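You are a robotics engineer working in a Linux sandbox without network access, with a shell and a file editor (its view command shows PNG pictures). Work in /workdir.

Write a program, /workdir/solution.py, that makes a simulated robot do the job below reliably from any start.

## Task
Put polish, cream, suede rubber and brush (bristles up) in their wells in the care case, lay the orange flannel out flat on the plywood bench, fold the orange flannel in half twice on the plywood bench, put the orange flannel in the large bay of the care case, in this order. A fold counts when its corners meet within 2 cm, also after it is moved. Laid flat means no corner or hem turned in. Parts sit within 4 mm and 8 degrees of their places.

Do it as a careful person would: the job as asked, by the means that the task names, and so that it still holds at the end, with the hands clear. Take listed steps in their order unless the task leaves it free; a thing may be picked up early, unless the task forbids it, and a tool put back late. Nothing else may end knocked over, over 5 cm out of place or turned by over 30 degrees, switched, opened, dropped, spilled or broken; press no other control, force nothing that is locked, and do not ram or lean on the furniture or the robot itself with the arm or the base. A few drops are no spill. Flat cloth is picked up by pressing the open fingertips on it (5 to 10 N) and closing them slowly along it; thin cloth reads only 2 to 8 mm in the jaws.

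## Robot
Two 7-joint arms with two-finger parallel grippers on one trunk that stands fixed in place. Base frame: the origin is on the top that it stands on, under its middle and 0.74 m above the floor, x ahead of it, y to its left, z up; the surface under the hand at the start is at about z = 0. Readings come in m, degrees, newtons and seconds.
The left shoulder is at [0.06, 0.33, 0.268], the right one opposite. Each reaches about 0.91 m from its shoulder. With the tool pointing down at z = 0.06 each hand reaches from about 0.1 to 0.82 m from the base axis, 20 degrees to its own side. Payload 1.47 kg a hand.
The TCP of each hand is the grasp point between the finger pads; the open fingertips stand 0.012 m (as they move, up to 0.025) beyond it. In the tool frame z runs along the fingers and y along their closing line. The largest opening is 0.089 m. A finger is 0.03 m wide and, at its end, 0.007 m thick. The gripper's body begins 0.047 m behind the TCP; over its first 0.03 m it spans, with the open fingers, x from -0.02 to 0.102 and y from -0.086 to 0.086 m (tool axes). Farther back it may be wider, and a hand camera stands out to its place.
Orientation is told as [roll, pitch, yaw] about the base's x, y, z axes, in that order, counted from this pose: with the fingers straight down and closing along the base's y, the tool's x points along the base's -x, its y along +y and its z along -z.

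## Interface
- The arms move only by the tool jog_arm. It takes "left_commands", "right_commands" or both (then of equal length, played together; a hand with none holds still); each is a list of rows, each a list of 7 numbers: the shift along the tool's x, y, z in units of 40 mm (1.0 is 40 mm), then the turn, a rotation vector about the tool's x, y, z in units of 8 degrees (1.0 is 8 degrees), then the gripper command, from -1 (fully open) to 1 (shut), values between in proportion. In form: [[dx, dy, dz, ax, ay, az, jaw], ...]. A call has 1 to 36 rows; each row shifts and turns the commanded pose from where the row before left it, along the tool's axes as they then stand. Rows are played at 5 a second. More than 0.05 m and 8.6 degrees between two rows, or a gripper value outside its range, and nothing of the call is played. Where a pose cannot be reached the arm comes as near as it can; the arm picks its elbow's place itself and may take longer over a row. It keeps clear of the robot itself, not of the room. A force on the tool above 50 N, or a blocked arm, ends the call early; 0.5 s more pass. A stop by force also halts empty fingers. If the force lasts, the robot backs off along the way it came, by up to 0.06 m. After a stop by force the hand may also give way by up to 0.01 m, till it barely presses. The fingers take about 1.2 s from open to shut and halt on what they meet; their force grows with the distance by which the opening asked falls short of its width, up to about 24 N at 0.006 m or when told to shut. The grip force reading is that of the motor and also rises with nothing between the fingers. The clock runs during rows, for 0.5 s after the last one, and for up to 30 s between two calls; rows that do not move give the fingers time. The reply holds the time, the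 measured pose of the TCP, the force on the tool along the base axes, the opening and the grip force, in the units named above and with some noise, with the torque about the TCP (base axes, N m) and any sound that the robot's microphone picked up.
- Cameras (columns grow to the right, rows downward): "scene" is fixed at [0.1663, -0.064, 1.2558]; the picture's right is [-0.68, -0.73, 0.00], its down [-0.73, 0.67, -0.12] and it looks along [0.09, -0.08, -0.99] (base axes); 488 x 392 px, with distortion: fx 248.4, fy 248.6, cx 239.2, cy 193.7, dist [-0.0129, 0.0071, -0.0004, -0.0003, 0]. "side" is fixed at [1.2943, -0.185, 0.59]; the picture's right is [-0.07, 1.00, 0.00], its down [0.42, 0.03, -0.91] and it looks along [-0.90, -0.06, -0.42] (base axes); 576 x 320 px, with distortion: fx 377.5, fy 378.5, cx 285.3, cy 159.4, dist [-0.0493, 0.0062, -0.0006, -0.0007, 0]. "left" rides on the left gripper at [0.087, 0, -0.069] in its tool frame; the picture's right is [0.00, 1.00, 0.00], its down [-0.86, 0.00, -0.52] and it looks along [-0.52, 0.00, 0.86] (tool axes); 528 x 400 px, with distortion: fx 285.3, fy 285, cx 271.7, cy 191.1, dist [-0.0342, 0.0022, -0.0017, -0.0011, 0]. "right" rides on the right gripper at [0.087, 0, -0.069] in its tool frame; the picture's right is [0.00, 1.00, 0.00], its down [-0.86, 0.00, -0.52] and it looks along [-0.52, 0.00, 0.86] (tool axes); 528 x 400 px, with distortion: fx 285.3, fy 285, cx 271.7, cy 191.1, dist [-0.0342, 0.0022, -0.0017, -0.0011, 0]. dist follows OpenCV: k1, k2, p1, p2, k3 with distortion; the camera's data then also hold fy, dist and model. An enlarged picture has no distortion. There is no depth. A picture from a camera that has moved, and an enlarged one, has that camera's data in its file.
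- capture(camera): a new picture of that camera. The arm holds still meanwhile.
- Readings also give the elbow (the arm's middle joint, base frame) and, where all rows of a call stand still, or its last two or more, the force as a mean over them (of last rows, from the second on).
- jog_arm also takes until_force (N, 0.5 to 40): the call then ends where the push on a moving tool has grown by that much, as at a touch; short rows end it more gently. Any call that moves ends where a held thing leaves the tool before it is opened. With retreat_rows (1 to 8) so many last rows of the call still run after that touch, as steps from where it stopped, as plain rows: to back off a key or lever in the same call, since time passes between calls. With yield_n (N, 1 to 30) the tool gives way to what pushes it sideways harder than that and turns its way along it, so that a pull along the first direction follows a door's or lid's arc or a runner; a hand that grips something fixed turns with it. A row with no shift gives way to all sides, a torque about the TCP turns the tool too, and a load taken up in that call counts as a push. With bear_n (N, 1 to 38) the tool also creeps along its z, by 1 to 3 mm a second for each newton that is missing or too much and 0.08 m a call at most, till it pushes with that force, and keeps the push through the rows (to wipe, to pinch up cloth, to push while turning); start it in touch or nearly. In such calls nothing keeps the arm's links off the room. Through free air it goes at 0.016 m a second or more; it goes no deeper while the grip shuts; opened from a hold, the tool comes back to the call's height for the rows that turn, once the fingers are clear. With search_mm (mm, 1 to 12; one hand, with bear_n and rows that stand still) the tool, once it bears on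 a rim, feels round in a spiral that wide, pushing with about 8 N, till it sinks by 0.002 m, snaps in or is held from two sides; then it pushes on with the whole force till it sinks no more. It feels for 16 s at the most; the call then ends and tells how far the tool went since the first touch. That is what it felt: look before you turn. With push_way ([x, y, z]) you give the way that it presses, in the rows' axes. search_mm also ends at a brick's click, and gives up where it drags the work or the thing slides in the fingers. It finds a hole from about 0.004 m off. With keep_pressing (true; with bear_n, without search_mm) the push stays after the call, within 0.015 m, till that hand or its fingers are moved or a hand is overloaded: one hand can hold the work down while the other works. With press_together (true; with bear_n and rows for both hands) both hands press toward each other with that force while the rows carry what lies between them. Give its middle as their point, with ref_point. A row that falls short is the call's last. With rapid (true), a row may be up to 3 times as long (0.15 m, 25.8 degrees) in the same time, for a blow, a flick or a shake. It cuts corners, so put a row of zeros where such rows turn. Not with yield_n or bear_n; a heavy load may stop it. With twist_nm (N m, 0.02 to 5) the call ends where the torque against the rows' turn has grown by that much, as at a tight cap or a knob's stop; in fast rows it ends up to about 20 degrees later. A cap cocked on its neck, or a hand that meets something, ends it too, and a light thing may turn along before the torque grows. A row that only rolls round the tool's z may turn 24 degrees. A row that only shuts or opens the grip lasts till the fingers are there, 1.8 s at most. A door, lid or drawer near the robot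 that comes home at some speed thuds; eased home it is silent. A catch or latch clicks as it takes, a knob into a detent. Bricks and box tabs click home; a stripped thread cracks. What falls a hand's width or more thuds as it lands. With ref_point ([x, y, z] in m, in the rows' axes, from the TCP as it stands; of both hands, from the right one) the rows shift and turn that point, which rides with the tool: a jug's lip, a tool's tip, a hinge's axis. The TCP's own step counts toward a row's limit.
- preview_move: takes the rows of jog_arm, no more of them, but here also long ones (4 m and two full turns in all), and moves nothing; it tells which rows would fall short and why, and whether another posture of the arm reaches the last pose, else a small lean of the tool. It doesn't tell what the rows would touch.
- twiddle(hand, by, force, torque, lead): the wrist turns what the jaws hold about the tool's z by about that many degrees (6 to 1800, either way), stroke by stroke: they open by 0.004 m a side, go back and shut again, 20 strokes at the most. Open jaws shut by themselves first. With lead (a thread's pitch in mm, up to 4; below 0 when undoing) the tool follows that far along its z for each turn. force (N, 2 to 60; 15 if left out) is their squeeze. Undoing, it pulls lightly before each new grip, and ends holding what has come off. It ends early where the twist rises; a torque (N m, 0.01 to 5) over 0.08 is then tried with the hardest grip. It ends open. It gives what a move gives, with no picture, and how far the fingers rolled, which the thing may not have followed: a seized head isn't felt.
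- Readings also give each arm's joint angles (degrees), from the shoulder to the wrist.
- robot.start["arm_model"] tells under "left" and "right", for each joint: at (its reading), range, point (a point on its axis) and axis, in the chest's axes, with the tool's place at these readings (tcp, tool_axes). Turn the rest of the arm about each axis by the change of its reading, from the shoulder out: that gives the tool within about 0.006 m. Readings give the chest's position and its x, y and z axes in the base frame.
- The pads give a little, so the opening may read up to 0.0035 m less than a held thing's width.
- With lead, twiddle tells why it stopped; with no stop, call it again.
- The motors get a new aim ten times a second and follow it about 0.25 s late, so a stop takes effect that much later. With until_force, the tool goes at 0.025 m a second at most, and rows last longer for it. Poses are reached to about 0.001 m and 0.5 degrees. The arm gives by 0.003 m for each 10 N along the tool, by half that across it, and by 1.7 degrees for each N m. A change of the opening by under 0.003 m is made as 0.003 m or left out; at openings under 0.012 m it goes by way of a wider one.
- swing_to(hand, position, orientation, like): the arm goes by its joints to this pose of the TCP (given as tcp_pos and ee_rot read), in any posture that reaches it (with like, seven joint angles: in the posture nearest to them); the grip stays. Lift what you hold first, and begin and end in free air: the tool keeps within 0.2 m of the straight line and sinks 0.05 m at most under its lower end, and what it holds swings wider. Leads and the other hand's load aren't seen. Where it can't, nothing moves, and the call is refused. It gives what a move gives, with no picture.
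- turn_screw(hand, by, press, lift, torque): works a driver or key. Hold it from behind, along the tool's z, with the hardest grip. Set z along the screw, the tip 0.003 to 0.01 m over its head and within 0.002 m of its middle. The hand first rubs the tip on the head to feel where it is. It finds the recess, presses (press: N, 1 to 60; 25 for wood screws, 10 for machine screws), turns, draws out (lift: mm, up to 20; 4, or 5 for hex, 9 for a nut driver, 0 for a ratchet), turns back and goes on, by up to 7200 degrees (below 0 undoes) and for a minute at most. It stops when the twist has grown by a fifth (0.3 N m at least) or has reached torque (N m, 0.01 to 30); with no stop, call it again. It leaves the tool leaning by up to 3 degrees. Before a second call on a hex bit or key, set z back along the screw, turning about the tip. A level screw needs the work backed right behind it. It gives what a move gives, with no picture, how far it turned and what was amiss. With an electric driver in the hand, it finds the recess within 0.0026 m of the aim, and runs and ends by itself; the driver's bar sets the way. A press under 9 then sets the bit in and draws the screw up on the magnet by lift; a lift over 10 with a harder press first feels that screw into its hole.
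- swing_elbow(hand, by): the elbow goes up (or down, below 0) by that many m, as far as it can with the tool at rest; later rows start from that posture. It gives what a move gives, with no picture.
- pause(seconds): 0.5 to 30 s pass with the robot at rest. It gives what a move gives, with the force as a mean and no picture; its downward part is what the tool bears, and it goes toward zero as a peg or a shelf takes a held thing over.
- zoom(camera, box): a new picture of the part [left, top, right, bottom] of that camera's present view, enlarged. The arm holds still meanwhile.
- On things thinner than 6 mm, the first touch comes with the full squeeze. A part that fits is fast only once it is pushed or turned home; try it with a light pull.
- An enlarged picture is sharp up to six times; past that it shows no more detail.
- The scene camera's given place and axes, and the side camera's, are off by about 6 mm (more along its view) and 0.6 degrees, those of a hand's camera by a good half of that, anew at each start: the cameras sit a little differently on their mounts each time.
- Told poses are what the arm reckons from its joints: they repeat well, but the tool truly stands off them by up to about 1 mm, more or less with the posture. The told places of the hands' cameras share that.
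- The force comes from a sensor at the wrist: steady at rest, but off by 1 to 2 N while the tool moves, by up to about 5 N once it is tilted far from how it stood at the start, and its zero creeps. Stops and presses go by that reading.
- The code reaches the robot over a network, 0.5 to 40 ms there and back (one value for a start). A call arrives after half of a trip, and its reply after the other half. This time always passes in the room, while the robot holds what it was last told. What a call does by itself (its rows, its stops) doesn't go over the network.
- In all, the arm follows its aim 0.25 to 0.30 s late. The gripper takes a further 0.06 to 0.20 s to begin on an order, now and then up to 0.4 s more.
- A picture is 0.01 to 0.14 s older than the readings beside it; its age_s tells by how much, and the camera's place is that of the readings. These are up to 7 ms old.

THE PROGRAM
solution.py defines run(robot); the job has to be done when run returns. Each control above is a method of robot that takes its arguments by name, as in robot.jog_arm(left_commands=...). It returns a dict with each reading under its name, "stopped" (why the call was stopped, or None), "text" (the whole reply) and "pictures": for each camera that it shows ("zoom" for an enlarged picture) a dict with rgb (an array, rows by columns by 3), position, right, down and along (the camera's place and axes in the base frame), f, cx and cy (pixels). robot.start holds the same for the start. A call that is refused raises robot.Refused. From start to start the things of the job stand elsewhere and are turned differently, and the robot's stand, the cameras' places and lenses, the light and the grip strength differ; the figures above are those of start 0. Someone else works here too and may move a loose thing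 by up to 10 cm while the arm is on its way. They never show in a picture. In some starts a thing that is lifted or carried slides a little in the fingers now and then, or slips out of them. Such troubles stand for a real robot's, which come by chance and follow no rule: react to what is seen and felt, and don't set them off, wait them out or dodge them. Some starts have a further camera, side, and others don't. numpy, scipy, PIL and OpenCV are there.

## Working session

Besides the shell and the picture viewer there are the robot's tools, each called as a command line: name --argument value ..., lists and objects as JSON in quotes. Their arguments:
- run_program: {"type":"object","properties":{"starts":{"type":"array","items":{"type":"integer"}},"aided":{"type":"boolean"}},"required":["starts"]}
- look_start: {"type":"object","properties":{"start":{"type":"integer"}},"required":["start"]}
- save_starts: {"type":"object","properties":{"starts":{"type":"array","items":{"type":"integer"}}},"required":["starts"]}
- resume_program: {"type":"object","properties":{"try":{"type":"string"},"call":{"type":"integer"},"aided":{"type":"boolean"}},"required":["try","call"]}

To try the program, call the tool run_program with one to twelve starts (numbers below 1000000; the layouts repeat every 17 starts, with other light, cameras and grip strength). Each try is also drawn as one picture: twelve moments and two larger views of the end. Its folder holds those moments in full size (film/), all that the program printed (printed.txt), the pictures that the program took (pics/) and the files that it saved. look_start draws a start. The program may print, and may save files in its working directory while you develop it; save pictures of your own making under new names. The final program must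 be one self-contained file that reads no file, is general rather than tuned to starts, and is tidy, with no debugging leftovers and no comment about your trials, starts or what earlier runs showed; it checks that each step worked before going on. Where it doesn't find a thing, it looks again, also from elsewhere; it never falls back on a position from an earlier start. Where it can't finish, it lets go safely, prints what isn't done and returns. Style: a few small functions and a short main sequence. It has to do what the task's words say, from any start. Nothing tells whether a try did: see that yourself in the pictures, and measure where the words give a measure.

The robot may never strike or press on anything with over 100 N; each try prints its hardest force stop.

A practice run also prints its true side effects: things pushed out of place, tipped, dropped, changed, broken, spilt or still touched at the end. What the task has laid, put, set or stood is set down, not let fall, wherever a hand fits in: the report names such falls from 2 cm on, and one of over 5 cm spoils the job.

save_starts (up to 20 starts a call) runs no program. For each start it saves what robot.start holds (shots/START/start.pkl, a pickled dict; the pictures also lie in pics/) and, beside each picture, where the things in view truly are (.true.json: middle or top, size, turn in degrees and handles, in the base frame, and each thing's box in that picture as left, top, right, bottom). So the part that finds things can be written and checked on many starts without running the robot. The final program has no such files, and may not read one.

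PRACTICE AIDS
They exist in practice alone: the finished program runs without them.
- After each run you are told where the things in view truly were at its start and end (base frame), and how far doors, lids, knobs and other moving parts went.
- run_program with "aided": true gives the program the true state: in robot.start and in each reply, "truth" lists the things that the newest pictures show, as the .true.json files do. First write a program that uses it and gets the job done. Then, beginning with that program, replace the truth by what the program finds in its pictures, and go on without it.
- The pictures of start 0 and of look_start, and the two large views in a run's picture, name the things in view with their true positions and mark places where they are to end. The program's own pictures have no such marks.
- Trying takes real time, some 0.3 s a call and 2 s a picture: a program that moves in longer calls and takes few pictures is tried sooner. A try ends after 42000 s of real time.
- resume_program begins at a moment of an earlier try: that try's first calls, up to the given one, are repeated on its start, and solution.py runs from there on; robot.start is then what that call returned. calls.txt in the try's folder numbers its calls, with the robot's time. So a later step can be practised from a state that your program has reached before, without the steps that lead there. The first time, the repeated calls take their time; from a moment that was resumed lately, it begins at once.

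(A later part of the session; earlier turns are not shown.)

```bash
cd /workdir; cat src/p2.py; cat src/p3.py
```

```text
# ---------------------------------------------------------------- cameras

EYE = np.array([0.087, 0, -0.069])
EYE_AXES = np.array([[0, -0.857, -0.515], [1, 0, 0], [0, -0.515, 0.857]])


def eye(p):
    return p[:3] + axes(p) @ EYE


def remounted(picture, error):
    """The picture with its camera shifted (m) and turned (degrees) along its own axes."""
    frame = np.c_[picture["right"], picture["down"], picture["along"]]
    right, down, along = (frame @ turn(error[3:])).T
    return dict(picture, position=picture["position"] + frame @ error[:3], right=right, down=down, along=along)


def lens(picture):
    matrix = [[picture["f"], 0, picture["cx"]], [0, picture.get("fy", picture["f"]), picture["cy"]], [0, 0, 1]]
    return np.array(matrix, float), np.array(picture.get("dist", np.zeros(5)), float)


def project(picture, points):
    matrix, (k1, k2, p1, p2, k3) = lens(picture)
    offset = points - picture["position"]
    depth = np.maximum(offset @ picture["along"], 1e-3)
    x, y = offset @ picture["right"] / depth, offset @ picture["down"] / depth
    r = np.minimum(x * x + y * y, 2.5)
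    bent = [x * k + 2 * p1 * x * y + p2 * (r + 2 * x * x), y * k + p1 * (r + 2 * y * y) + 2 * p2 * x * y]
    return np.stack(bent, -1) * np.diag(matrix)[:2] + matrix[:2, 2]


def on_plane(picture, pixels, z):
    """Where the rays through these pixels meet the level plane at height z."""
    pixels = np.asarray(pixels, float)
    flat = cv2.undistortPoints(pixels.reshape(-1, 1, 2), *lens(picture)).reshape(pixels.shape)
    rays = flat[..., :1] * picture["right"] + flat[..., 1:] * picture["down"] + picture["along"]
    return picture["position"] + rays * (z - picture["position"][2]) / np.minimum(rays[..., 2:], -1e-3)


def colours(picture, blur=1.2):
    """Per pixel: log(red/green), log(green/blue) and log(green), less the camera's colour cast."""
    logs = np.log(cv2.GaussianBlur(picture["rgb"].astype("f4"), (0, 0), blur) + 4)
    red, green, blue = np.moveaxis(logs, -1, 0)
    return np.stack([red - green, green - blue, green]) - picture["cast"][:, None, None].astype("f4")


def from_above(picture, middle, half, pitch):
    """The picture as a map of the level square round `middle`, and each map pixel's place."""
    steps = np.arange(-half, half, pitch)
    places = middle + np.dstack([*np.meshgrid(steps, steps), np.zeros((len(steps),) * 2)])
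    pixels = project(picture, places).astype("f4")
    return dict(picture, rgb=cv2.remap(picture["rgb"], pixels, None, cv2.INTER_LINEAR)), places


def smoothed(mask, close, clear):
    """The mask without gaps narrower than `close` pixels and specks narrower than `clear`."""
    for operation, size in ((cv2.MORPH_CLOSE, close), (cv2.MORPH_OPEN, clear)):
        disc = cv2.getStructuringElement(cv2.MORPH_ELLIPSE, (int(size) | 1,) * 2)
        mask = cv2.morphologyEx(mask.astype("u1"), operation, disc)
    return mask > 0


def blobs(mask, least=30):
    """The mask's connected pieces, largest first."""
    labels, count = ndimage.label(mask)
    sizes = np.bincount(labels.ravel(), minlength=count + 1)[1:]
    return [labels == i + 1 for i in np.argsort(-sizes)[:8] if sizes[i] >= least]


def border(mask):
    """The outer edge of a mask's largest piece as an index, in order round it."""
    contours, _ = cv2.findContours(mask.astype("u1"), cv2.RETR_EXTERNAL, cv2.CHAIN_APPROX_NONE)
    return tuple(max(contours, key=len)[:, 0, ::-1].T)


def rectangle(points):
    """The rectangle that best fits an outline: (x, y, yaw of the long side) and its two sides."""
    def misfit(box):
        local = (points[:, :2] * 1000 - box[:2]) @ turn(box[2] * UP)[:2, :2]
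        return (np.abs(local) - box[3:] / 2).max(1)

    centre, size, yaw = cv2.minAreaRect(points[:, :2].astype("f4") * 1000)
    x, y, yaw, *size = least_squares(misfit, np.r_[centre, yaw, size], loss="cauchy").x
    return np.array([x / 1000, y / 1000, wrap(yaw + 90 * (size[0] < size[1]), 180)]), np.sort(size)[::-1] / 1000


def view_pose(at, yaw, height, slant):
    """The camera looks at a point from this height, `slant` degrees off the vertical."""
    p = pose([0, 0, 0], yaw, OPEN, 20 - slant, yaw + 180)
    sight = heading(yaw) * np.tan(np.radians(slant)) - UP
    return shifted(p, at - sight * height - axes(p) @ EYE)


def views(arms, at, height, half=None, hands=SIDE, slants=(-28, -15, 15, 28)):
    """Yields pictures of a point from one handy place after another, each well apart from the last."""
    options = [(hand, view_pose(at, yaw, height, slant))
               for hand in hands for yaw in wrist_yaws(hand, 0, 20) for slant in slants]
    options = [(min(0.04, room({**PARK, hand: p})), hand, p) for hand, p in options]
    options = [(margin + 0.2 * min(0, SIDE[hand] * p[1] + 0.08), hand, p) for margin, hand, p in options if margin > 0]
    while options:
        _, hand, p = max(options, key=lambda o: o[0] - 0.02 * norm((o[2] - arms.at[o[1]])[:3])
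                         - 0.00005 * norm((o[2] - arms.at[o[1]])[3:6]))
        if arms.travel({hand: p}):
            yield arms.picture(hand, at if half else None, half)
            options = [o for o in options if norm(eye(o[2]) - eye(p)) > 0.45 * height]
        else:
            options = [o for o in options if o[1] != hand or norm((o[2] - p)[:3]) > 0.05 or abs(o[2][3] - p[3]) > 45]


# ---------------------------------------------------------------- the case

BOARD_TOP, CASE_FLOOR, INSERT_TOP = 0.012, 0.017, 0.027
INSERT_COLOUR = np.array([-0.26, 0.08])
INSERT_SIZE = np.array([0.196, 0.138])
# Places in the case's own frame: from the insert's middle, y away from the large bay.
WELLS = {"polish": [0.060, -0.032], "cream": [0.060, 0.034], "rubber": [-0.0705, 0], "brush": [-0.008, 0]}
BAY = [0, -0.173]
SEARCH_SPOTS = np.array([[.36, -.1, 0], [.2, 0, 0], [.3, -.3, 0], [.35, .2, 0], [.2, -.15, 0], [.48, -.2, 0],
                         [.35, -.48, 0], [.4, .36, 0], [.1, .12, 0], [.1, -.14, 0]])


def in_case(case, xy, z):
    """A point of the case, which is given as (x, y, yaw), in the base frame."""
    return [case[0], case[1], z] + turn(case[2] * UP) @ [xy[0], xy[1], 0]


def is_green(colour):
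    return ndimage.binary_opening((colour[0] < -0.09) & (colour[1] > -0.08) & (colour[1] < 0.3), iterations=2)


def insert_in(picture, middle, half=0.15, pitch=0.0005):
    """The largest green patch round a point: its mask, and the map's colours and places."""
    plan, places = from_above(picture, np.r_[middle[:2], INSERT_TOP], half, pitch)
    colour = colours(plan)
    green = blobs(is_green(colour), 0.003 / pitch**2)
    return green[0] if green else np.zeros(colour[0].shape, bool), colour, places


def wells_in(picture, case):
    """The pixel of each empty well's middle, at half its depth."""
    green, colour, places = insert_in(picture, case)
    floors = blobs(ndimage.binary_fill_holes(green) & (colour[0] > 0.03), 3000)
    middles = [places[floor].mean(0) for floor in floors]
    return {name: project(picture, middle) for name, xy in WELLS.items() for middle in middles
            if norm(middle - in_case(case, xy, INSERT_TOP)) < 0.012}


def case_near(arms, guess, hands):
    """Measures the case's (x, y, yaw) from straight above its insert; None if it is not there."""
    for _ in range(3):
        picture = next(views(arms, np.r_[guess[:2], INSERT_TOP], 0.26, 0.13, hands, slants=(0,)), None)
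        green, _, places = insert_in(picture, guess) if picture else (np.zeros(1), 0, 0)
        if not green.any():
            return None
        case, size = rectangle(places[border(green)])
        if norm(case[:2] - guess[:2]) < 0.02 and np.abs(size - INSERT_SIZE).max() < 0.012:
            return case
        guess = case
    return None


def find_case(arms, guess=None, hands=SIDE):
    """Measures the case where it was last seen, or else looks for it all over the bench."""
    case = None if guess is None else case_near(arms, guess, hands)
    for spot in np.r_[SEARCH_SPOTS, SEARCH_SPOTS[:4]]:
        for picture in itertools.islice(views(arms, spot, 0.3), int(case is None)):
            green, _, places = insert_in(picture, spot, 0.3, 0.002)
            case = case_near(arms, places[green].mean(0), hands) if green.any() else None
    if case is None:
        raise Unfinished("the care case was not found")
    return case


def case_still_at(picture, case):
    """Whether a close picture shows the green insert where it was measured."""
    plan, places = from_above(picture, np.r_[case[:2], INSERT_TOP], 0.2, 0.002)
    local = ((places - in_case(case, [0, 0], 0)) @ turn(case[2] * UP))[is_green(colours(plan)), :2]
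    local = local[(np.abs(local) < INSERT_SIZE / 2 + 0.025).all(1)]
    astray = (np.abs(local) > INSERT_SIZE / 2 + 0.004).any(1)
    for name, xy in WELLS.items():
        astray |= (np.abs(local - xy) < SIZES[name][1::-1] / 2 - 0.009).all(1)
    return len(local) > 600 and astray.mean() < 0.015


def mount_error(sightings):
    """The camera's error on its mount that makes its sightings of the wells agree, or None."""
    depth = (CASE_FLOOR + INSERT_TOP) / 2

    def misfit(error):
        places = [np.array([on_plane(remounted(picture, error), wells[name], depth)
                            for picture, wells in sightings if name in wells]) for name in WELLS]
        spread = np.concatenate([seen - seen.mean(0) for seen in places if len(seen)])
        return np.r_[spread.ravel() / 0.0003, error[:3] / 0.003, error[3:] / 0.3]

    if min(len(wells) for _, wells in sightings) < 3:
        return None
    fit = least_squares(misfit, np.zeros(6), x_scale=[0.001] * 3 + [0.1] * 3)
    return fit.x if np.abs(fit.fun).max() < 5 else None


def calibrate(arms, hand, case):
    """Learns a hand camera's colour cast and mounting error from views of the empty wells."""
    for _ in range(3):
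        middle, sightings = np.r_[case[:2], INSERT_TOP], []
        for yaw, height, slant, aside in ((30, 0.24, 18, 0.05), (110, 0.2, 0, 0), (205, 0.24, 12, 0.05)):
            aim = middle + aside * heading((yaw + 90) * SIDE[hand])
            arms.travel({hand: view_pose(aim, yaw * SIDE[hand], height, slant)})
            picture = arms.picture(hand, middle, 0.15)
            sightings.append((picture, wells_in(picture, case)))
        error = mount_error(sightings)
        if error is not None:
            green, colour, _ = insert_in(picture, case)
            arms.cast[hand] = np.r_[np.median(colour[:2, green], 1) - INSERT_COLOUR, 0]
            arms.mount[hand] = error
            return
        case = find_case(arms, case)
    raise Unfinished("the empty wells were not found")


# ---------------------------------------------------------------- seeing the parts

SIZES = {"polish": np.array([0.054, 0.054, 0.025]), "cream": np.array([0.040, 0.040, 0.042]),
         "rubber": np.array([0.050, 0.032, 0.024]), "brush": np.array([0.114, 0.034, 0.032])}
LIDS = {"polish": (0.0255, 0.0, 0.012), "cream": (0.020, 0.0115, 0.0115)}  # radius, least and most depth seen
BLOCKS = {"rubber": ([0, 0, 0], [0.0430, 0.0250, 0.0185]), "brush": ([0, 0, 0.0105], [0.0973, 0.0224, 0.008])}
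ROUNDING = 0.003  # of the blocks' edges
STANCES = {"polish": [[0, 0, 0]], "cream": [[0, 0, 0], [0, 90, 0]],
           "rubber": [[0, 0, 0], [90, 0, 0], [0, 90, 0]], "brush": [[0, 0, 0], [90, 0, 0], [-90, 0, 0]]}
CORNERS = np.array(list(itertools.product((-0.5, 0.5), repeat=3)))
RING = heading(np.arange(0, 360, 7.5))
COMPASS = RING[::2, :2]


def part_mask(name, picture):
    """Pixels of the polish's and the cream's lid, the rubber's lit faces or the brush's bristles."""
    rg, gb, light = colours(picture)
    light = light - np.median(light)
    millimetre = picture["f"] * 0.001 / picture["position"][2]
    if name == "polish":
        return smoothed((rg - 2 * gb > 0.13) & (rg > 0.15), millimetre, 2 * millimetre)
    if name == "cream":
        return smoothed((rg + gb < -0.3) & (gb < -0.15), millimetre, millimetre)
    if name == "rubber":
        return smoothed((np.abs(rg) < 0.08) & (np.abs(gb) < 0.045) & (light > -0.1), millimetre, 5 * millimetre)
    detail = np.abs(light - cv2.GaussianBlur(light, (0, 0), max(1.8, millimetre)))
    rough = smoothed(cv2.GaussianBlur(detail, (0, 0), 1.5 * millimetre) > 0.022, 12 * millimetre, 0)
    dark = light + 1.3 * np.maximum(0, rg + gb - 0.12) < -0.12
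    grey = (np.abs(rg - 0.06) < 0.17) & (np.abs(gb - 0.04) < 0.15)
    bristles = smoothed(rough & dark & grey, 3 * millimetre, 6 * millimetre)
    core = smoothed(ndimage.binary_fill_holes(bristles), 6 * millimetre, 13 * millimetre)
    return bristles & (ndimage.distance_transform_edt(~core) < 4.5 * millimetre) & core.any()


def outlines(name, picture):
    """(pixel hull, rough place) of each patch in the picture that may be this part."""
    found, length = [], SIZES[name].max()
    patches = blobs(part_mask(name, picture), 40)
    hulls = [cv2.convexHull(np.argwhere(patch)[:, ::-1].astype("f4"))[:, 0] for patch in patches]
    for own in hulls:
        pixel = (on_plane(picture, own.mean(0), 0.03) - picture["position"]) @ picture["along"] / picture["f"]
        hull = np.concatenate([other for other in hulls if other is own or name in LIDS
                               and norm(other[:, None] - own).max() * pixel < 1.2 * length])
        centre, size, _ = cv2.minAreaRect(hull)
        inside = (hull > 1).all() and (hull < np.array(picture["rgb"].shape[1::-1]) - 2).all()
        if inside and 0.6 * length < max(size) * pixel < 1.5 * length and 0.007 < min(size) * pixel < 2 * SIZES[name][1]:
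            found.append((hull, on_plane(picture, centre, 0.03)))
    return found


def model_points(name, middle, frame, camera):
    """Points that the part's patch surely covers, and points that it surely lies within."""
    if name in BLOCKS:
        offset, size = BLOCKS[name]
        points = middle + (offset + CORNERS * size) @ frame.T
        return points[np.argsort(points[:, 2])[4 * (name == "rubber"):]], points
    radius, least, most = LIDS[name]
    top, spokes = middle + frame[:, 2] * SIZES[name][2] / 2, RING @ frame.T
    rim = top + radius * spokes
    facing = spokes @ (camera - top) > radius
    seen = np.r_[rim[facing | ((camera - top) @ frame[:, 2] > 0)], rim[facing] - least * frame[:, 2]]
    return (seen if len(seen) else rim), np.r_[rim, rim - most * frame[:, 2]]


def outline_misfit(name, middle, frame, sightings):
    """How far (mm), in each direction of each picture, the patch's edge is from the model's."""
    misfits = []
    for picture, hull in sightings:
        least, most = [(project(picture, points) @ COMPASS.T).max(0)
                       for points in model_points(name, middle, frame, picture["position"])]
        pixel = (middle - picture["position"]) @ picture["along"] / picture["f"]
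        edge = (hull @ COMPASS.T).max(0) - ROUNDING * (name in BLOCKS) / pixel
        off = 1000 * pixel * (edge - 0.9 * np.clip(edge, least, np.maximum(least, most)) - 0.1 * least)
        misfits.append(off - 0.7 * np.clip(np.median(off), -1, 1))
    return np.concatenate(misfits)


def fit_pose(name, middle, frame, sightings, free=slice(6)):
    """Refines a pose over the chosen ones of x, y, yaw, z, roll and pitch: (middle, frame, mean misfit)."""
    def moved(values):
        change = np.zeros(6)
        change[free] = values
        return middle + change[[0, 1, 3]] / 1000, turn(change[[4, 5, 2]]) @ frame

    def misfit(values):
        middle, frame = moved(values)
        rolled = frame[2, 1] * frame[2, 2] * (name == "brush")  # the bristles do not show a slight roll
        return np.r_[outline_misfit(name, middle, frame, sightings), 0.002 * values, [20 * rolled] * 5]

    fit = least_squares(misfit, np.zeros(6)[free], loss="soft_l1", f_scale=0.4, max_nfev=25, ftol=1e-3)
    return (*moved(fit.x), np.abs(fit.fun).mean())


def tilt(axis):
    return np.degrees(np.arccos(np.clip(axis[2], -1, 1)))


def doubt(name, middle, frame, sightings):
    """Counts against a pose: upside down, or on its side with the wrong colour where its base should be."""
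    if name == "rubber" or tilt(frame[:, 2]) < 50:
        return 0
    base = middle - 0.009 * frame[:, 2] + 0.013 * UP
    yellow = np.array([ndimage.map_coordinates(colours(picture, 2)[1], project(picture, base[None]).T[::-1], order=0)
                       for picture, _ in sightings])
    return (tilt(frame[:, 2]) > 115) + np.mean(yellow < 0.27 if name == "brush" else yellow > 0.09)


def fit_part(name, near, sightings, case):
    """The part's best pose in any stance, set level on the surface under it where that fits as well."""
    yaws = range(0, 360, 60) if name == "cream" else range(0, 180, 60)
    frames = [turn(yaw * UP) @ turn(stance) for stance in STANCES[name]
              for yaw in (yaws if name in BLOCKS or any(stance) else [0])]
    fits = [fit_pose(name, near, frame, sightings) for frame in frames]
    middle, frame, misfit = min(fits, key=lambda fit: fit[2] + doubt(name, *fit[:2], sightings))
    standing = np.argmax(np.abs(frame[2]))
    if name in LIDS and standing < 2:
        return middle, frame, misfit
    axis = frame[:, standing] * np.sign(frame[2, standing])
    level = turn(unit(np.cross(axis, UP)) * tilt(axis)) @ frame
    inside = (np.abs(((middle - in_case(case, [0, -0.1], 0)) @ turn(case[2] * UP))[:2]) < [0.105, 0.175]).all()
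    heights = np.array([CASE_FLOOR, INSERT_TOP] if inside else [0, BOARD_TOP]) + SIZES[name][standing] / 2
    height = heights[np.argmin(np.abs(heights - middle[2]))]
    flat = fit_pose(name, np.r_[middle[:2], height], level, sightings, slice(3))
    close = tilt(axis) < 6 and abs(height - middle[2]) < 0.004
    return flat if close or flat[2] < misfit + (0.25 if name == "polish" else 0.1) else (middle, frame, misfit)


def outline_near(name, picture, place, within):
    found = [(norm((rough - place)[:2]), i, hull, rough) for i, (hull, rough) in enumerate(outlines(name, picture))]
    return min(found)[2:] if found and min(found)[0] < within else None


def measure_part(arms, name, place, case):
    """The part's middle and axes from three close views; None if it is not near that place."""
    for _ in range(2):
        sightings, misses = [], 0
        for picture in views(arms, place, 0.2, 0.105):
            found = outline_near(name, picture, place, 0.11)
            misses += not found
            if found:
                sightings.append((picture, found[0]))
                rough = found[1]
            if len(sightings) == 3 or misses == 2 + len(sightings):
                break
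        if len(sightings) < 2:
            return None
        middle, frame, misfit = fit_part(name, rough, sightings, case)
        if misfit < 1.6 and 0 < middle[2] < 0.08:
            return middle, frame
        place = rough
    return None


def find_part(arms, name, parts, case):
    """Measures a part where it was last seen, or else looks for it all over the bench."""
    guess = parts[name][0] if name in parts else None
    found, tried = None if guess is None else measure_part(arms, name, guess, case), []
    spots = SEARCH_SPOTS[np.argsort(norm(SEARCH_SPOTS - ([0.2, -0.1, 0] if guess is None else guess)))]
    others = [middle for other, (middle, _) in parts.items() if other != name]
    for spot in np.r_[spots, spots[:4]]:
        for picture in itertools.islice(views(arms, spot, 0.3), int(found is None)):
            for _, place in outlines(name, picture):
                free = norm(POST_BALLS[:, :2] - place[:2]).min() > 0.075
                if not found and free and norm(place - spot) < 0.25 and sum(norm(place - old) < 0.03 for old in tried) < 2:
                    tried.append(place)
                    found = measure_part(arms, name, place, case)
                    found = found if found and all(norm(found[0] - other) > 0.025 for other in others) else None
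    if not found:
        raise Unfinished(f"the {name} was not found")
    return found
```

```bash
cd /workdir; cat src/p4.py; cat dev/dbg.py dev/x3.py dev/sl.sh dev/off.py dev/ed.py
```

```text
# ---------------------------------------------------------------- packing the parts

GRIP_HEIGHTS = {"polish": 0.0155, "cream": 0.024, "rubber": 0.0135, "brush": 0.0085}  # of the fingertips
CARRY_HEIGHT = 0.066  # of a carried part's underside
BOARD = [-0.055, -0.1, 0.34, 0.38, BOARD_TOP]  # blocks in the case's frame: middle, size, top
CASE_BLOCKS = [BOARD, [0, 0, 0.2, 0.14, INSERT_TOP], [0, -0.1, 0.21, 0.35, CASE_FLOOR],
               *([x, -0.1, 0.007, 0.35, 0.042] for x in (-0.1015, 0.1015)),
               *([0, y, 0.21, 0.007, 0.042] for y in (-0.2715, -0.0725, 0.0715))]


def solids(case, parts):
    """(middle, axes, size, is round) of all that a finger must not hit."""
    blocks = [(in_case(case, (x, y), 0), turn(case[2] * UP), np.array([long, wide, 2 * top]), False)
              for x, y, long, wide, top in CASE_BLOCKS]
    return blocks + [(middle, frame, SIZES[name], name in LIDS) for name, (middle, frame) in parts.items()]


def clearance(p, things):
    """The least distance of the fingers and the gripper's body from these solids and the bench."""
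    end, half = tip_length(p[6]), p[6] / 2
    fingers = [[x, side * (half + thick), end - back] for x in np.linspace(-0.015, 0.015, 5) for side in (-1, 1)
               for thick, back in ((0, 0), (0.007, 0), (0.007, 0.008), (0.015, 0.01), (0.016, 0.02), (0.02, 0.035))]
    body = list(itertools.product((-0.02, 0.04, 0.1), (-0.02, 0.02), [-0.047])) + [(0, -.07, -.04), (0, .07, -.04)]
    points = p[:3] + np.r_[fingers, body] @ axes(p).T
    least = points[:, 2].min()
    for middle, frame, size, is_round in things:
        local = np.abs((points - middle) @ frame)
        if is_round:
            local[:, :2] = np.c_[norm(local[:, :2]), np.zeros(len(local))]
        beyond = local - size / 2
        least = min(least, (norm(np.maximum(beyond, 0)) + np.minimum(beyond.max(1), 0)).min())
    return least


def closing_lines(name, frame):
    """(direction, width) of each nearly level line along which the jaws can shut on a part."""
    if name in BLOCKS:
        return [(line, size) for line, size in zip(frame.T, SIZES[name]) if size < 0.07 and abs(line[2]) < 0.6]
    lying = tilt(frame[:, 2]) > 50
    return [(line, SIZES[name][0]) for line in ([unit(np.cross(frame[:, 2], UP))] if lying else RING[:24:3] @ frame.T)]


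def grips(name, middle, frame):
    """Yields (fingertips' middle, fingers' direction, closing line, width, direction to be turned up, cost)."""
    size = SIZES[name]
    tops = [top for top in ([frame[:, 2], -frame[:, 2]] if name == "rubber" else [frame[:, 2]]) if tilt(top) < 125]
    for top, (line, width) in itertools.product(tops, closing_lines(name, frame)):
        sunk = min(0.003, 0.7 * size.min() - 0.02)
        if tilt(top) <= 50:
            for lean, shift in itertools.product((0, -14, 14, -26, 26), (0, -0.03, 0.03) if name == "brush" else [0]):
                along = turn(line * lean) @ -top
                edge = np.cross(line, along)
                raised = 0.01 * edge * np.sign(edge @ top) * abs(lean / 26) ** 0.5
                tip = middle + top * (GRIP_HEIGHTS[name] - size[2] / 2) + raised + shift * frame[:, 0]
                yield tip, along, line, width, top, 0.0004 * abs(lean) + 0.2 * abs(shift)
            continue
        down = -unit(UP - line[2] * line)
        if abs(line @ top) < 0.5:  # turned upright between the jaws
            for lean in (38, 45, 52):
                along = turn(line * np.sign(line @ np.cross(top, UP)) * lean) @ -top
                yield middle + sunk * along, along, line, width, top, 0
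        elif name == "brush":  # tipped so far that it settles on its back
            yield middle + sunk * down, down, line, width, unit(top - down), 0
        for lean in (0, -25, 25):  # only moved to where there is more room
            along = turn(line * lean) @ down
            yield middle + sunk * along, along, line, width, UP, 0.1 + 0.0004 * abs(lean)


def reaches(hand, tcp, tool, jaw, things):
    """Yields (merit, pose) for each winding of the wrist that has room for this place of the tool."""
    p = pose_of(tcp, tool, jaw)
    free = clearance(p, things)
    for yaw in wrist_yaws(hand, p[3], 360) if free > -0.006 else []:
        p = np.r_[p[:3], yaw, p[4:]]
        margin = min(room({**PARK, hand: q}) for q in (p, lifted(drawn_back(p, 0.07))))
        if margin > 0:
            yield min(margin, 0.025) + 5 * min(free, 0.004) + 10 * min(free, 0), p


def half_height(name, frame):
    upward = np.abs(frame[2]) * SIZES[name] / 2
    return upward.sum() if name in BLOCKS else norm(upward[:2]) + upward[2]


def carry_way(grip, release):
    """The poses of a low carry: straight up, across, and straight down to just above the place."""
    height = max(max(grip[2], release[2]) + 0.03, release[2] - CASE_FLOOR + CARRY_HEIGHT)
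    return [np.r_[p[:2], height, p[3:6], 0] for p in (grip, release)] + [with_jaw(shifted(release, 0.015 * UP), 0)]


def carry_plans(name, part, targets, things):
    """(hand, pose at the grip, pose at the release, width) of ways to bring a part to a target, the best first."""
    middle, frame = part
    options = [(merit - cost, hand, p, width, up) for tip, along, line, width, up, cost in grips(name, *part)
               for across, hand in itertools.product((line, -line), SIDE) for merit, p in reaches(
                   hand, tip - along * tip_length(width), np.c_[np.cross(across, along), across, along],
                   width + 0.016, things)]
    plans = []
    for merit, hand, p, width, up in sorted(options, key=lambda option: -option[0])[:60]:
        level, ends = turn(unit(np.cross(up, UP)) * tilt(up)), []
        for floor, yaw in targets:
            carry = turn((yaw - bearing(level @ frame[:, 0])) * UP) @ level
            tcp = floor + UP * half_height(name, carry @ frame) + carry @ (p[:3] - middle)
            ends += [(more - 0.00004 * abs(q[3] - p[3]), q)
                     for more, q in reaches(hand, tcp, carry @ axes(p), width + 0.005, things)]
        plans += [(merit + more, hand, p, q, width) for more, q in sorted(ends, key=lambda end: -end[0])[:1]]
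        if len(plans) == 20:
            break
    return [plan[1:] for plan in sorted(plans, key=lambda plan: -plan[0])]


def approach(arms, name, plans):
    """Takes a hand up to the part for the first plan that the robot can follow through. Returns that plan."""
    for hand, grip, release, width in plans:
        way = {hand: [grip, *carry_way(grip, release), release, drawn_back(release, 0.04)]}
        if way_room(way) > 0 and arms.travel({hand: with_jaw(drawn_back(grip, 0.07), OPEN)}) and arms.can_go(way):
            return hand, grip, release, width
    raise Unfinished(f"no hand has room to move the {name}")


def back_off(arms, hand, jaw):
    """Opens the jaws to this width and draws the hand back along its fingers."""
    arms.move({hand: with_jaw(arms.at[hand], jaw)}, rest=1)
    arms.move({hand: drawn_back(arms.at[hand], 0.04)}, step=0.015)


def still_there(picture, name, part):
    found = outline_near(name, picture, part[0], 0.05)
    return found and np.abs(outline_misfit(name, *part, [(picture, found[0])])).mean() < 2.5


def pick(arms, hand, grip, width):
    """Goes down round a part and grips it. Backs off if the way is blocked or the width is wrong."""
    arms.move({hand: drawn_back(grip, 0.035)}, step=0.015, rest=2)
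    if arms.move({hand: grip}, step=0.01, until_force=6) or norm((arms.at[hand] - grip)[:3]) < 0.003:
        arms.move({hand: with_jaw(arms.at[hand], 0)}, rest=2)
        if abs(arms.width(hand) - width) < 0.007:
            return True
    back_off(arms, hand, max(grip[6], arms.width(hand) + 0.008))
    return False


def lower(arms, hand, release, case=None):
    """Carries the gripped part low to its place and lowers it till it stands; into a well if the case is given."""
    *across, above = carry_way(arms.at[hand], release)
    if not arms.move({hand: across}, step=0.025) or case is not None and not case_still_at(arms.picture(hand), case):
        return False
    if arms.move({hand: above}, step=0.01, until_force=5):
        arms.move({hand: with_jaw(shifted(release, -0.003 * UP), 0)}, step=0.003, until_force=4)
    if case is not None and 0.0055 < arms.at[hand][2] - release[2] < 0.014:
        arms.feel(hand, 6, 4)
    return arms.at[hand][2] - release[2] < 0.0055


def set_down(arms, hand, grip, release, case):
    """Sets the gripped part down at its place, or else back where it was. Returns the pose at which it let go."""
    if not lower(arms, hand, release, case) and arms.width(hand) > 0.01:
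        lower(arms, hand, grip)
        arms.move({hand: shifted(arms.at[hand], -0.1 * UP)}, until_force=3)
    let_go = arms.at[hand]
    back_off(arms, hand, max(arms.width(hand) + 0.006, release[6]))
    return let_go


def is_seated(name, part, case):
    middle, frame = part
    off = middle - in_case(case, WELLS[name], CASE_FLOOR + SIZES[name][2] / 2)
    askew = abs(wrap(bearing(frame[:, 0]) - case[2] - 90, 180)) if name in BLOCKS else 0
    return norm(off[:2]) < 0.0035 and abs(off[2]) < 0.004 and abs(frame[2, 2]) > 0.995 and askew < 6


def targets_for(name, frame, case):
    """(point of the floor, yaw) for a level part in its well, or for a tilted one in the large bay."""
    if abs(frame[2, 2]) > 0.995:
        yaws = (90, 270) if name in BLOCKS else range(0, 360, 15)
        return True, [(in_case(case, WELLS[name], CASE_FLOOR), case[2] + yaw) for yaw in yaws]
    return False, [(in_case(case, np.add(BAY, [-0.01, 0.01]), CASE_FLOOR), yaw) for yaw in range(0, 360, 30)]


def pack(arms, name, parts, case):
    """Seats a part in its well, first standing it up in the large bay if need be. Returns the case's place."""
    doubted = None
    for _ in range(12):
        part = parts[name]
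        if is_seated(name, part, case) or is_seated(name, part, case := find_case(arms, case)):
            return case
        to_well, targets = targets_for(name, part[1], case)
        things = solids(case, {other: place for other, place in parts.items() if other != name})
        hand, grip, release, width = approach(arms, name, carry_plans(name, part, targets, things))
        unmoved = doubted is not None and norm(doubted - part[0]) < 0.004
        if not (unmoved or still_there(arms.picture(hand), name, part)):
            doubted = part[0]
        elif pick(arms, hand, grip, width):
            let_go = set_down(arms, hand, grip, release, case if to_well else None)
            parts[name] = np.r_[(let_go[:3] + axes(let_go)[:, 2] * tip_length(width))[:2], 0.03], part[1]
        parts[name] = find_part(arms, name, parts, case)
    raise Unfinished(f"the {name} is not in its well")


def pack_parts(arms):
    """Finds the case and the parts and seats them in the task's order. Returns the case's place."""
    case = find_case(arms)
    for hand in SIDE:
        calibrate(arms, hand, case)
    parts = {}
    for name in WELLS:
        parts[name] = find_part(arms, name, parts, case)
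    for name in WELLS:
        case = pack(arms, name, parts, case)
    return case


import builtins, pickle
np.set_printoptions(precision=4, suppress=True, linewidth=200)
_log=open('log.txt','w')
def log(*a): builtins.print(*a,file=_log,flush=True)
TRUTH={}
class Spy:
    def __init__(s,r):
        s.r=r; s.start=r.start; s.Refused=r.Refused; s.clock=0; TRUTH.update({t['name']:t for t in r.start.get('truth',[])})
    def __getattr__(s,n):
        def f(**kw):
            o=getattr(s.r,n)(**kw); TRUTH.update({t['name']:t for t in o.get('truth',[])}); s.clock=o.get('clock',s.clock)
            if o.get('stopped') and 'until_force' not in kw and 'search_mm' not in kw: log('  STOP t',s.clock,o['stopped'][:100],n,{k:v for k,v in kw.items() if 'commands' not in k},[o[h+'_joint angles'] for h in SIDE])
            if n=='swing_to' and np.abs(np.array(o[kw['hand']+'_joint angles'])-kw['like']).max()>15: log('  POSTURE',kw['hand'],np.round(kw['position'],2),np.round(kw['like']),o[kw['hand']+'_joint angles'])
            return o
        return f
_move=Arms.move
def _m(s,way,*a,**kw):
    ok=_move(s,way,*a,**kw)
    for h,w in way.items():
        e=s.at[h]-np.atleast_2d(w)[-1]
        if ok and 'bear_n' not in kw and (norm(e[:3])>0.004 or norm(e[3:6])>2.5): log('  SHORT t',s.last['clock'],h,np.atleast_2d(w)[-1],e,s.last[h+'_joint angles'],s.last[h+'_ft_force'],s.last['text'][:200].split('clock')[0])
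    return ok
Arms.move=_m
def traced(name,fmt):
    f=globals()[name]
    def g(*a,**k):
        r=f(*a,**k)
        try: log(name,'t=%.0f'%(ARMS[0].last['clock']),fmt(r,*a))
        except Exception as e: log(name,'fmt error',repr(e))
        return r
    globals()[name]=g
ARMS=[]
_init=Arms.__init__
def _i(s,r): _init(s,Spy(r)); ARMS.append(s)
Arms.__init__=_i
TN={'polish':'red polish tin','cream':'blue cream jar','rubber':'grey suede rubber','brush':'shoe brush'}
_on=outline_near
NF=[0]
def outline_near(name,picture,place,within):
    r=_on(name,picture,place,within)
    if r is None: NF[0]+=1; log('  no outline',name,NF[0]); pickle.dump((name,picture,place),open('fail%d.pkl'%NF[0],'wb'))
    return r
_tr=Arms.travel
def _t(s,goals,*a):
    r=_tr(s,goals,*a)
    if not r: log('  no travel t',s.last['clock'],{h:p[:6].round(2).tolist() for h,p in goals.items()})
    return r
Arms.travel=_t
def terr(n,m):
    t=TRUTH.get(TN[n]); return ((m-t['centre'])*1e3).round(1).tolist()+[t['tilt']] if t else None
_feel=Arms.feel
def _f(s,h,*a): z=s.at[h].copy(); _feel(s,h,*a); log('  feel',((s.at[h]-z)[:3]*1e3).round(1),s.last['text'][:160].split('clock')[0].strip())
Arms.feel=_f
traced('measure_part',lambda r,a,n,p,c:(n,r and (r[0].round(3).tolist(),round(tilt(r[1][:,2])),terr(n,r[0]))))
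traced('approach',lambda r,a,n,pl:'%s %s %s of %d'%(r[0],r[1][:6].round(2).tolist(),r[2][3:6].round(0),len(pl)))
traced('still_there',lambda r,p,n,pt:bool(r))
traced('case_still_at',lambda r,p,c:(r,r or pickle.dump((p,c),open('case%.0f.pkl'%ARMS[0].last['clock'],'wb'))))
traced('pick',lambda r,a,h,g,w:(r,a.width(h)))
_bo=back_off
def back_off(arms,hand,jaw): log('  release at',arms.at[hand][:3],arms.force(hand),arms.width(hand)); _bo(arms,hand,jaw)
def run(robot):
    arms=Arms(robot)
    try: case=pack_parts(arms); arms.travel({}); log('DONE',case)
    except Unfinished as e: log('UNFINISHED',e)
#!/bin/bash
# summary of logs of a run
for d in /workdir/runs/$1_start*; do echo "== ${d##*_}"; grep -v -E "^measure_part.*\(\[|^approach|still_there.*True|^pick.*True|release|no travel|still_at.*True" $d/log.txt | cut -c1-${2:-150} | head -${3:-14}; done
import os,sys,pickle,glob,json,time
sys.path.insert(0,'/workdir/dev')
from view import grid
for _f in sorted(glob.glob('/workdir/src/p*.py')): exec(open(_f).read())
np.set_printoptions(precision=3, suppress=True, linewidth=200)
def loadpic(f):
    j=json.load(open(f[:-4]+'.json')); p={k:(np.array(v) if isinstance(v,list) else v) for k,v in j.items()}; p['rgb']=cv2.imread(f)[...,::-1].copy(); p['cast']=np.zeros(3); return p
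def sub(f,a,b):
    f='/workdir/'+f; s=open(f).read(); assert s.count(a)==1,(f,a,s.count(a)); open(f,'w').write(s.replace(a,b))
def between(f,a,b,new):
    f='/workdir/'+f; s=open(f).read(); i=s.index(a); j=s.index(b,i+1) if b else len(s); open(f,'w').write(s[:i]+new+s[j:])
```

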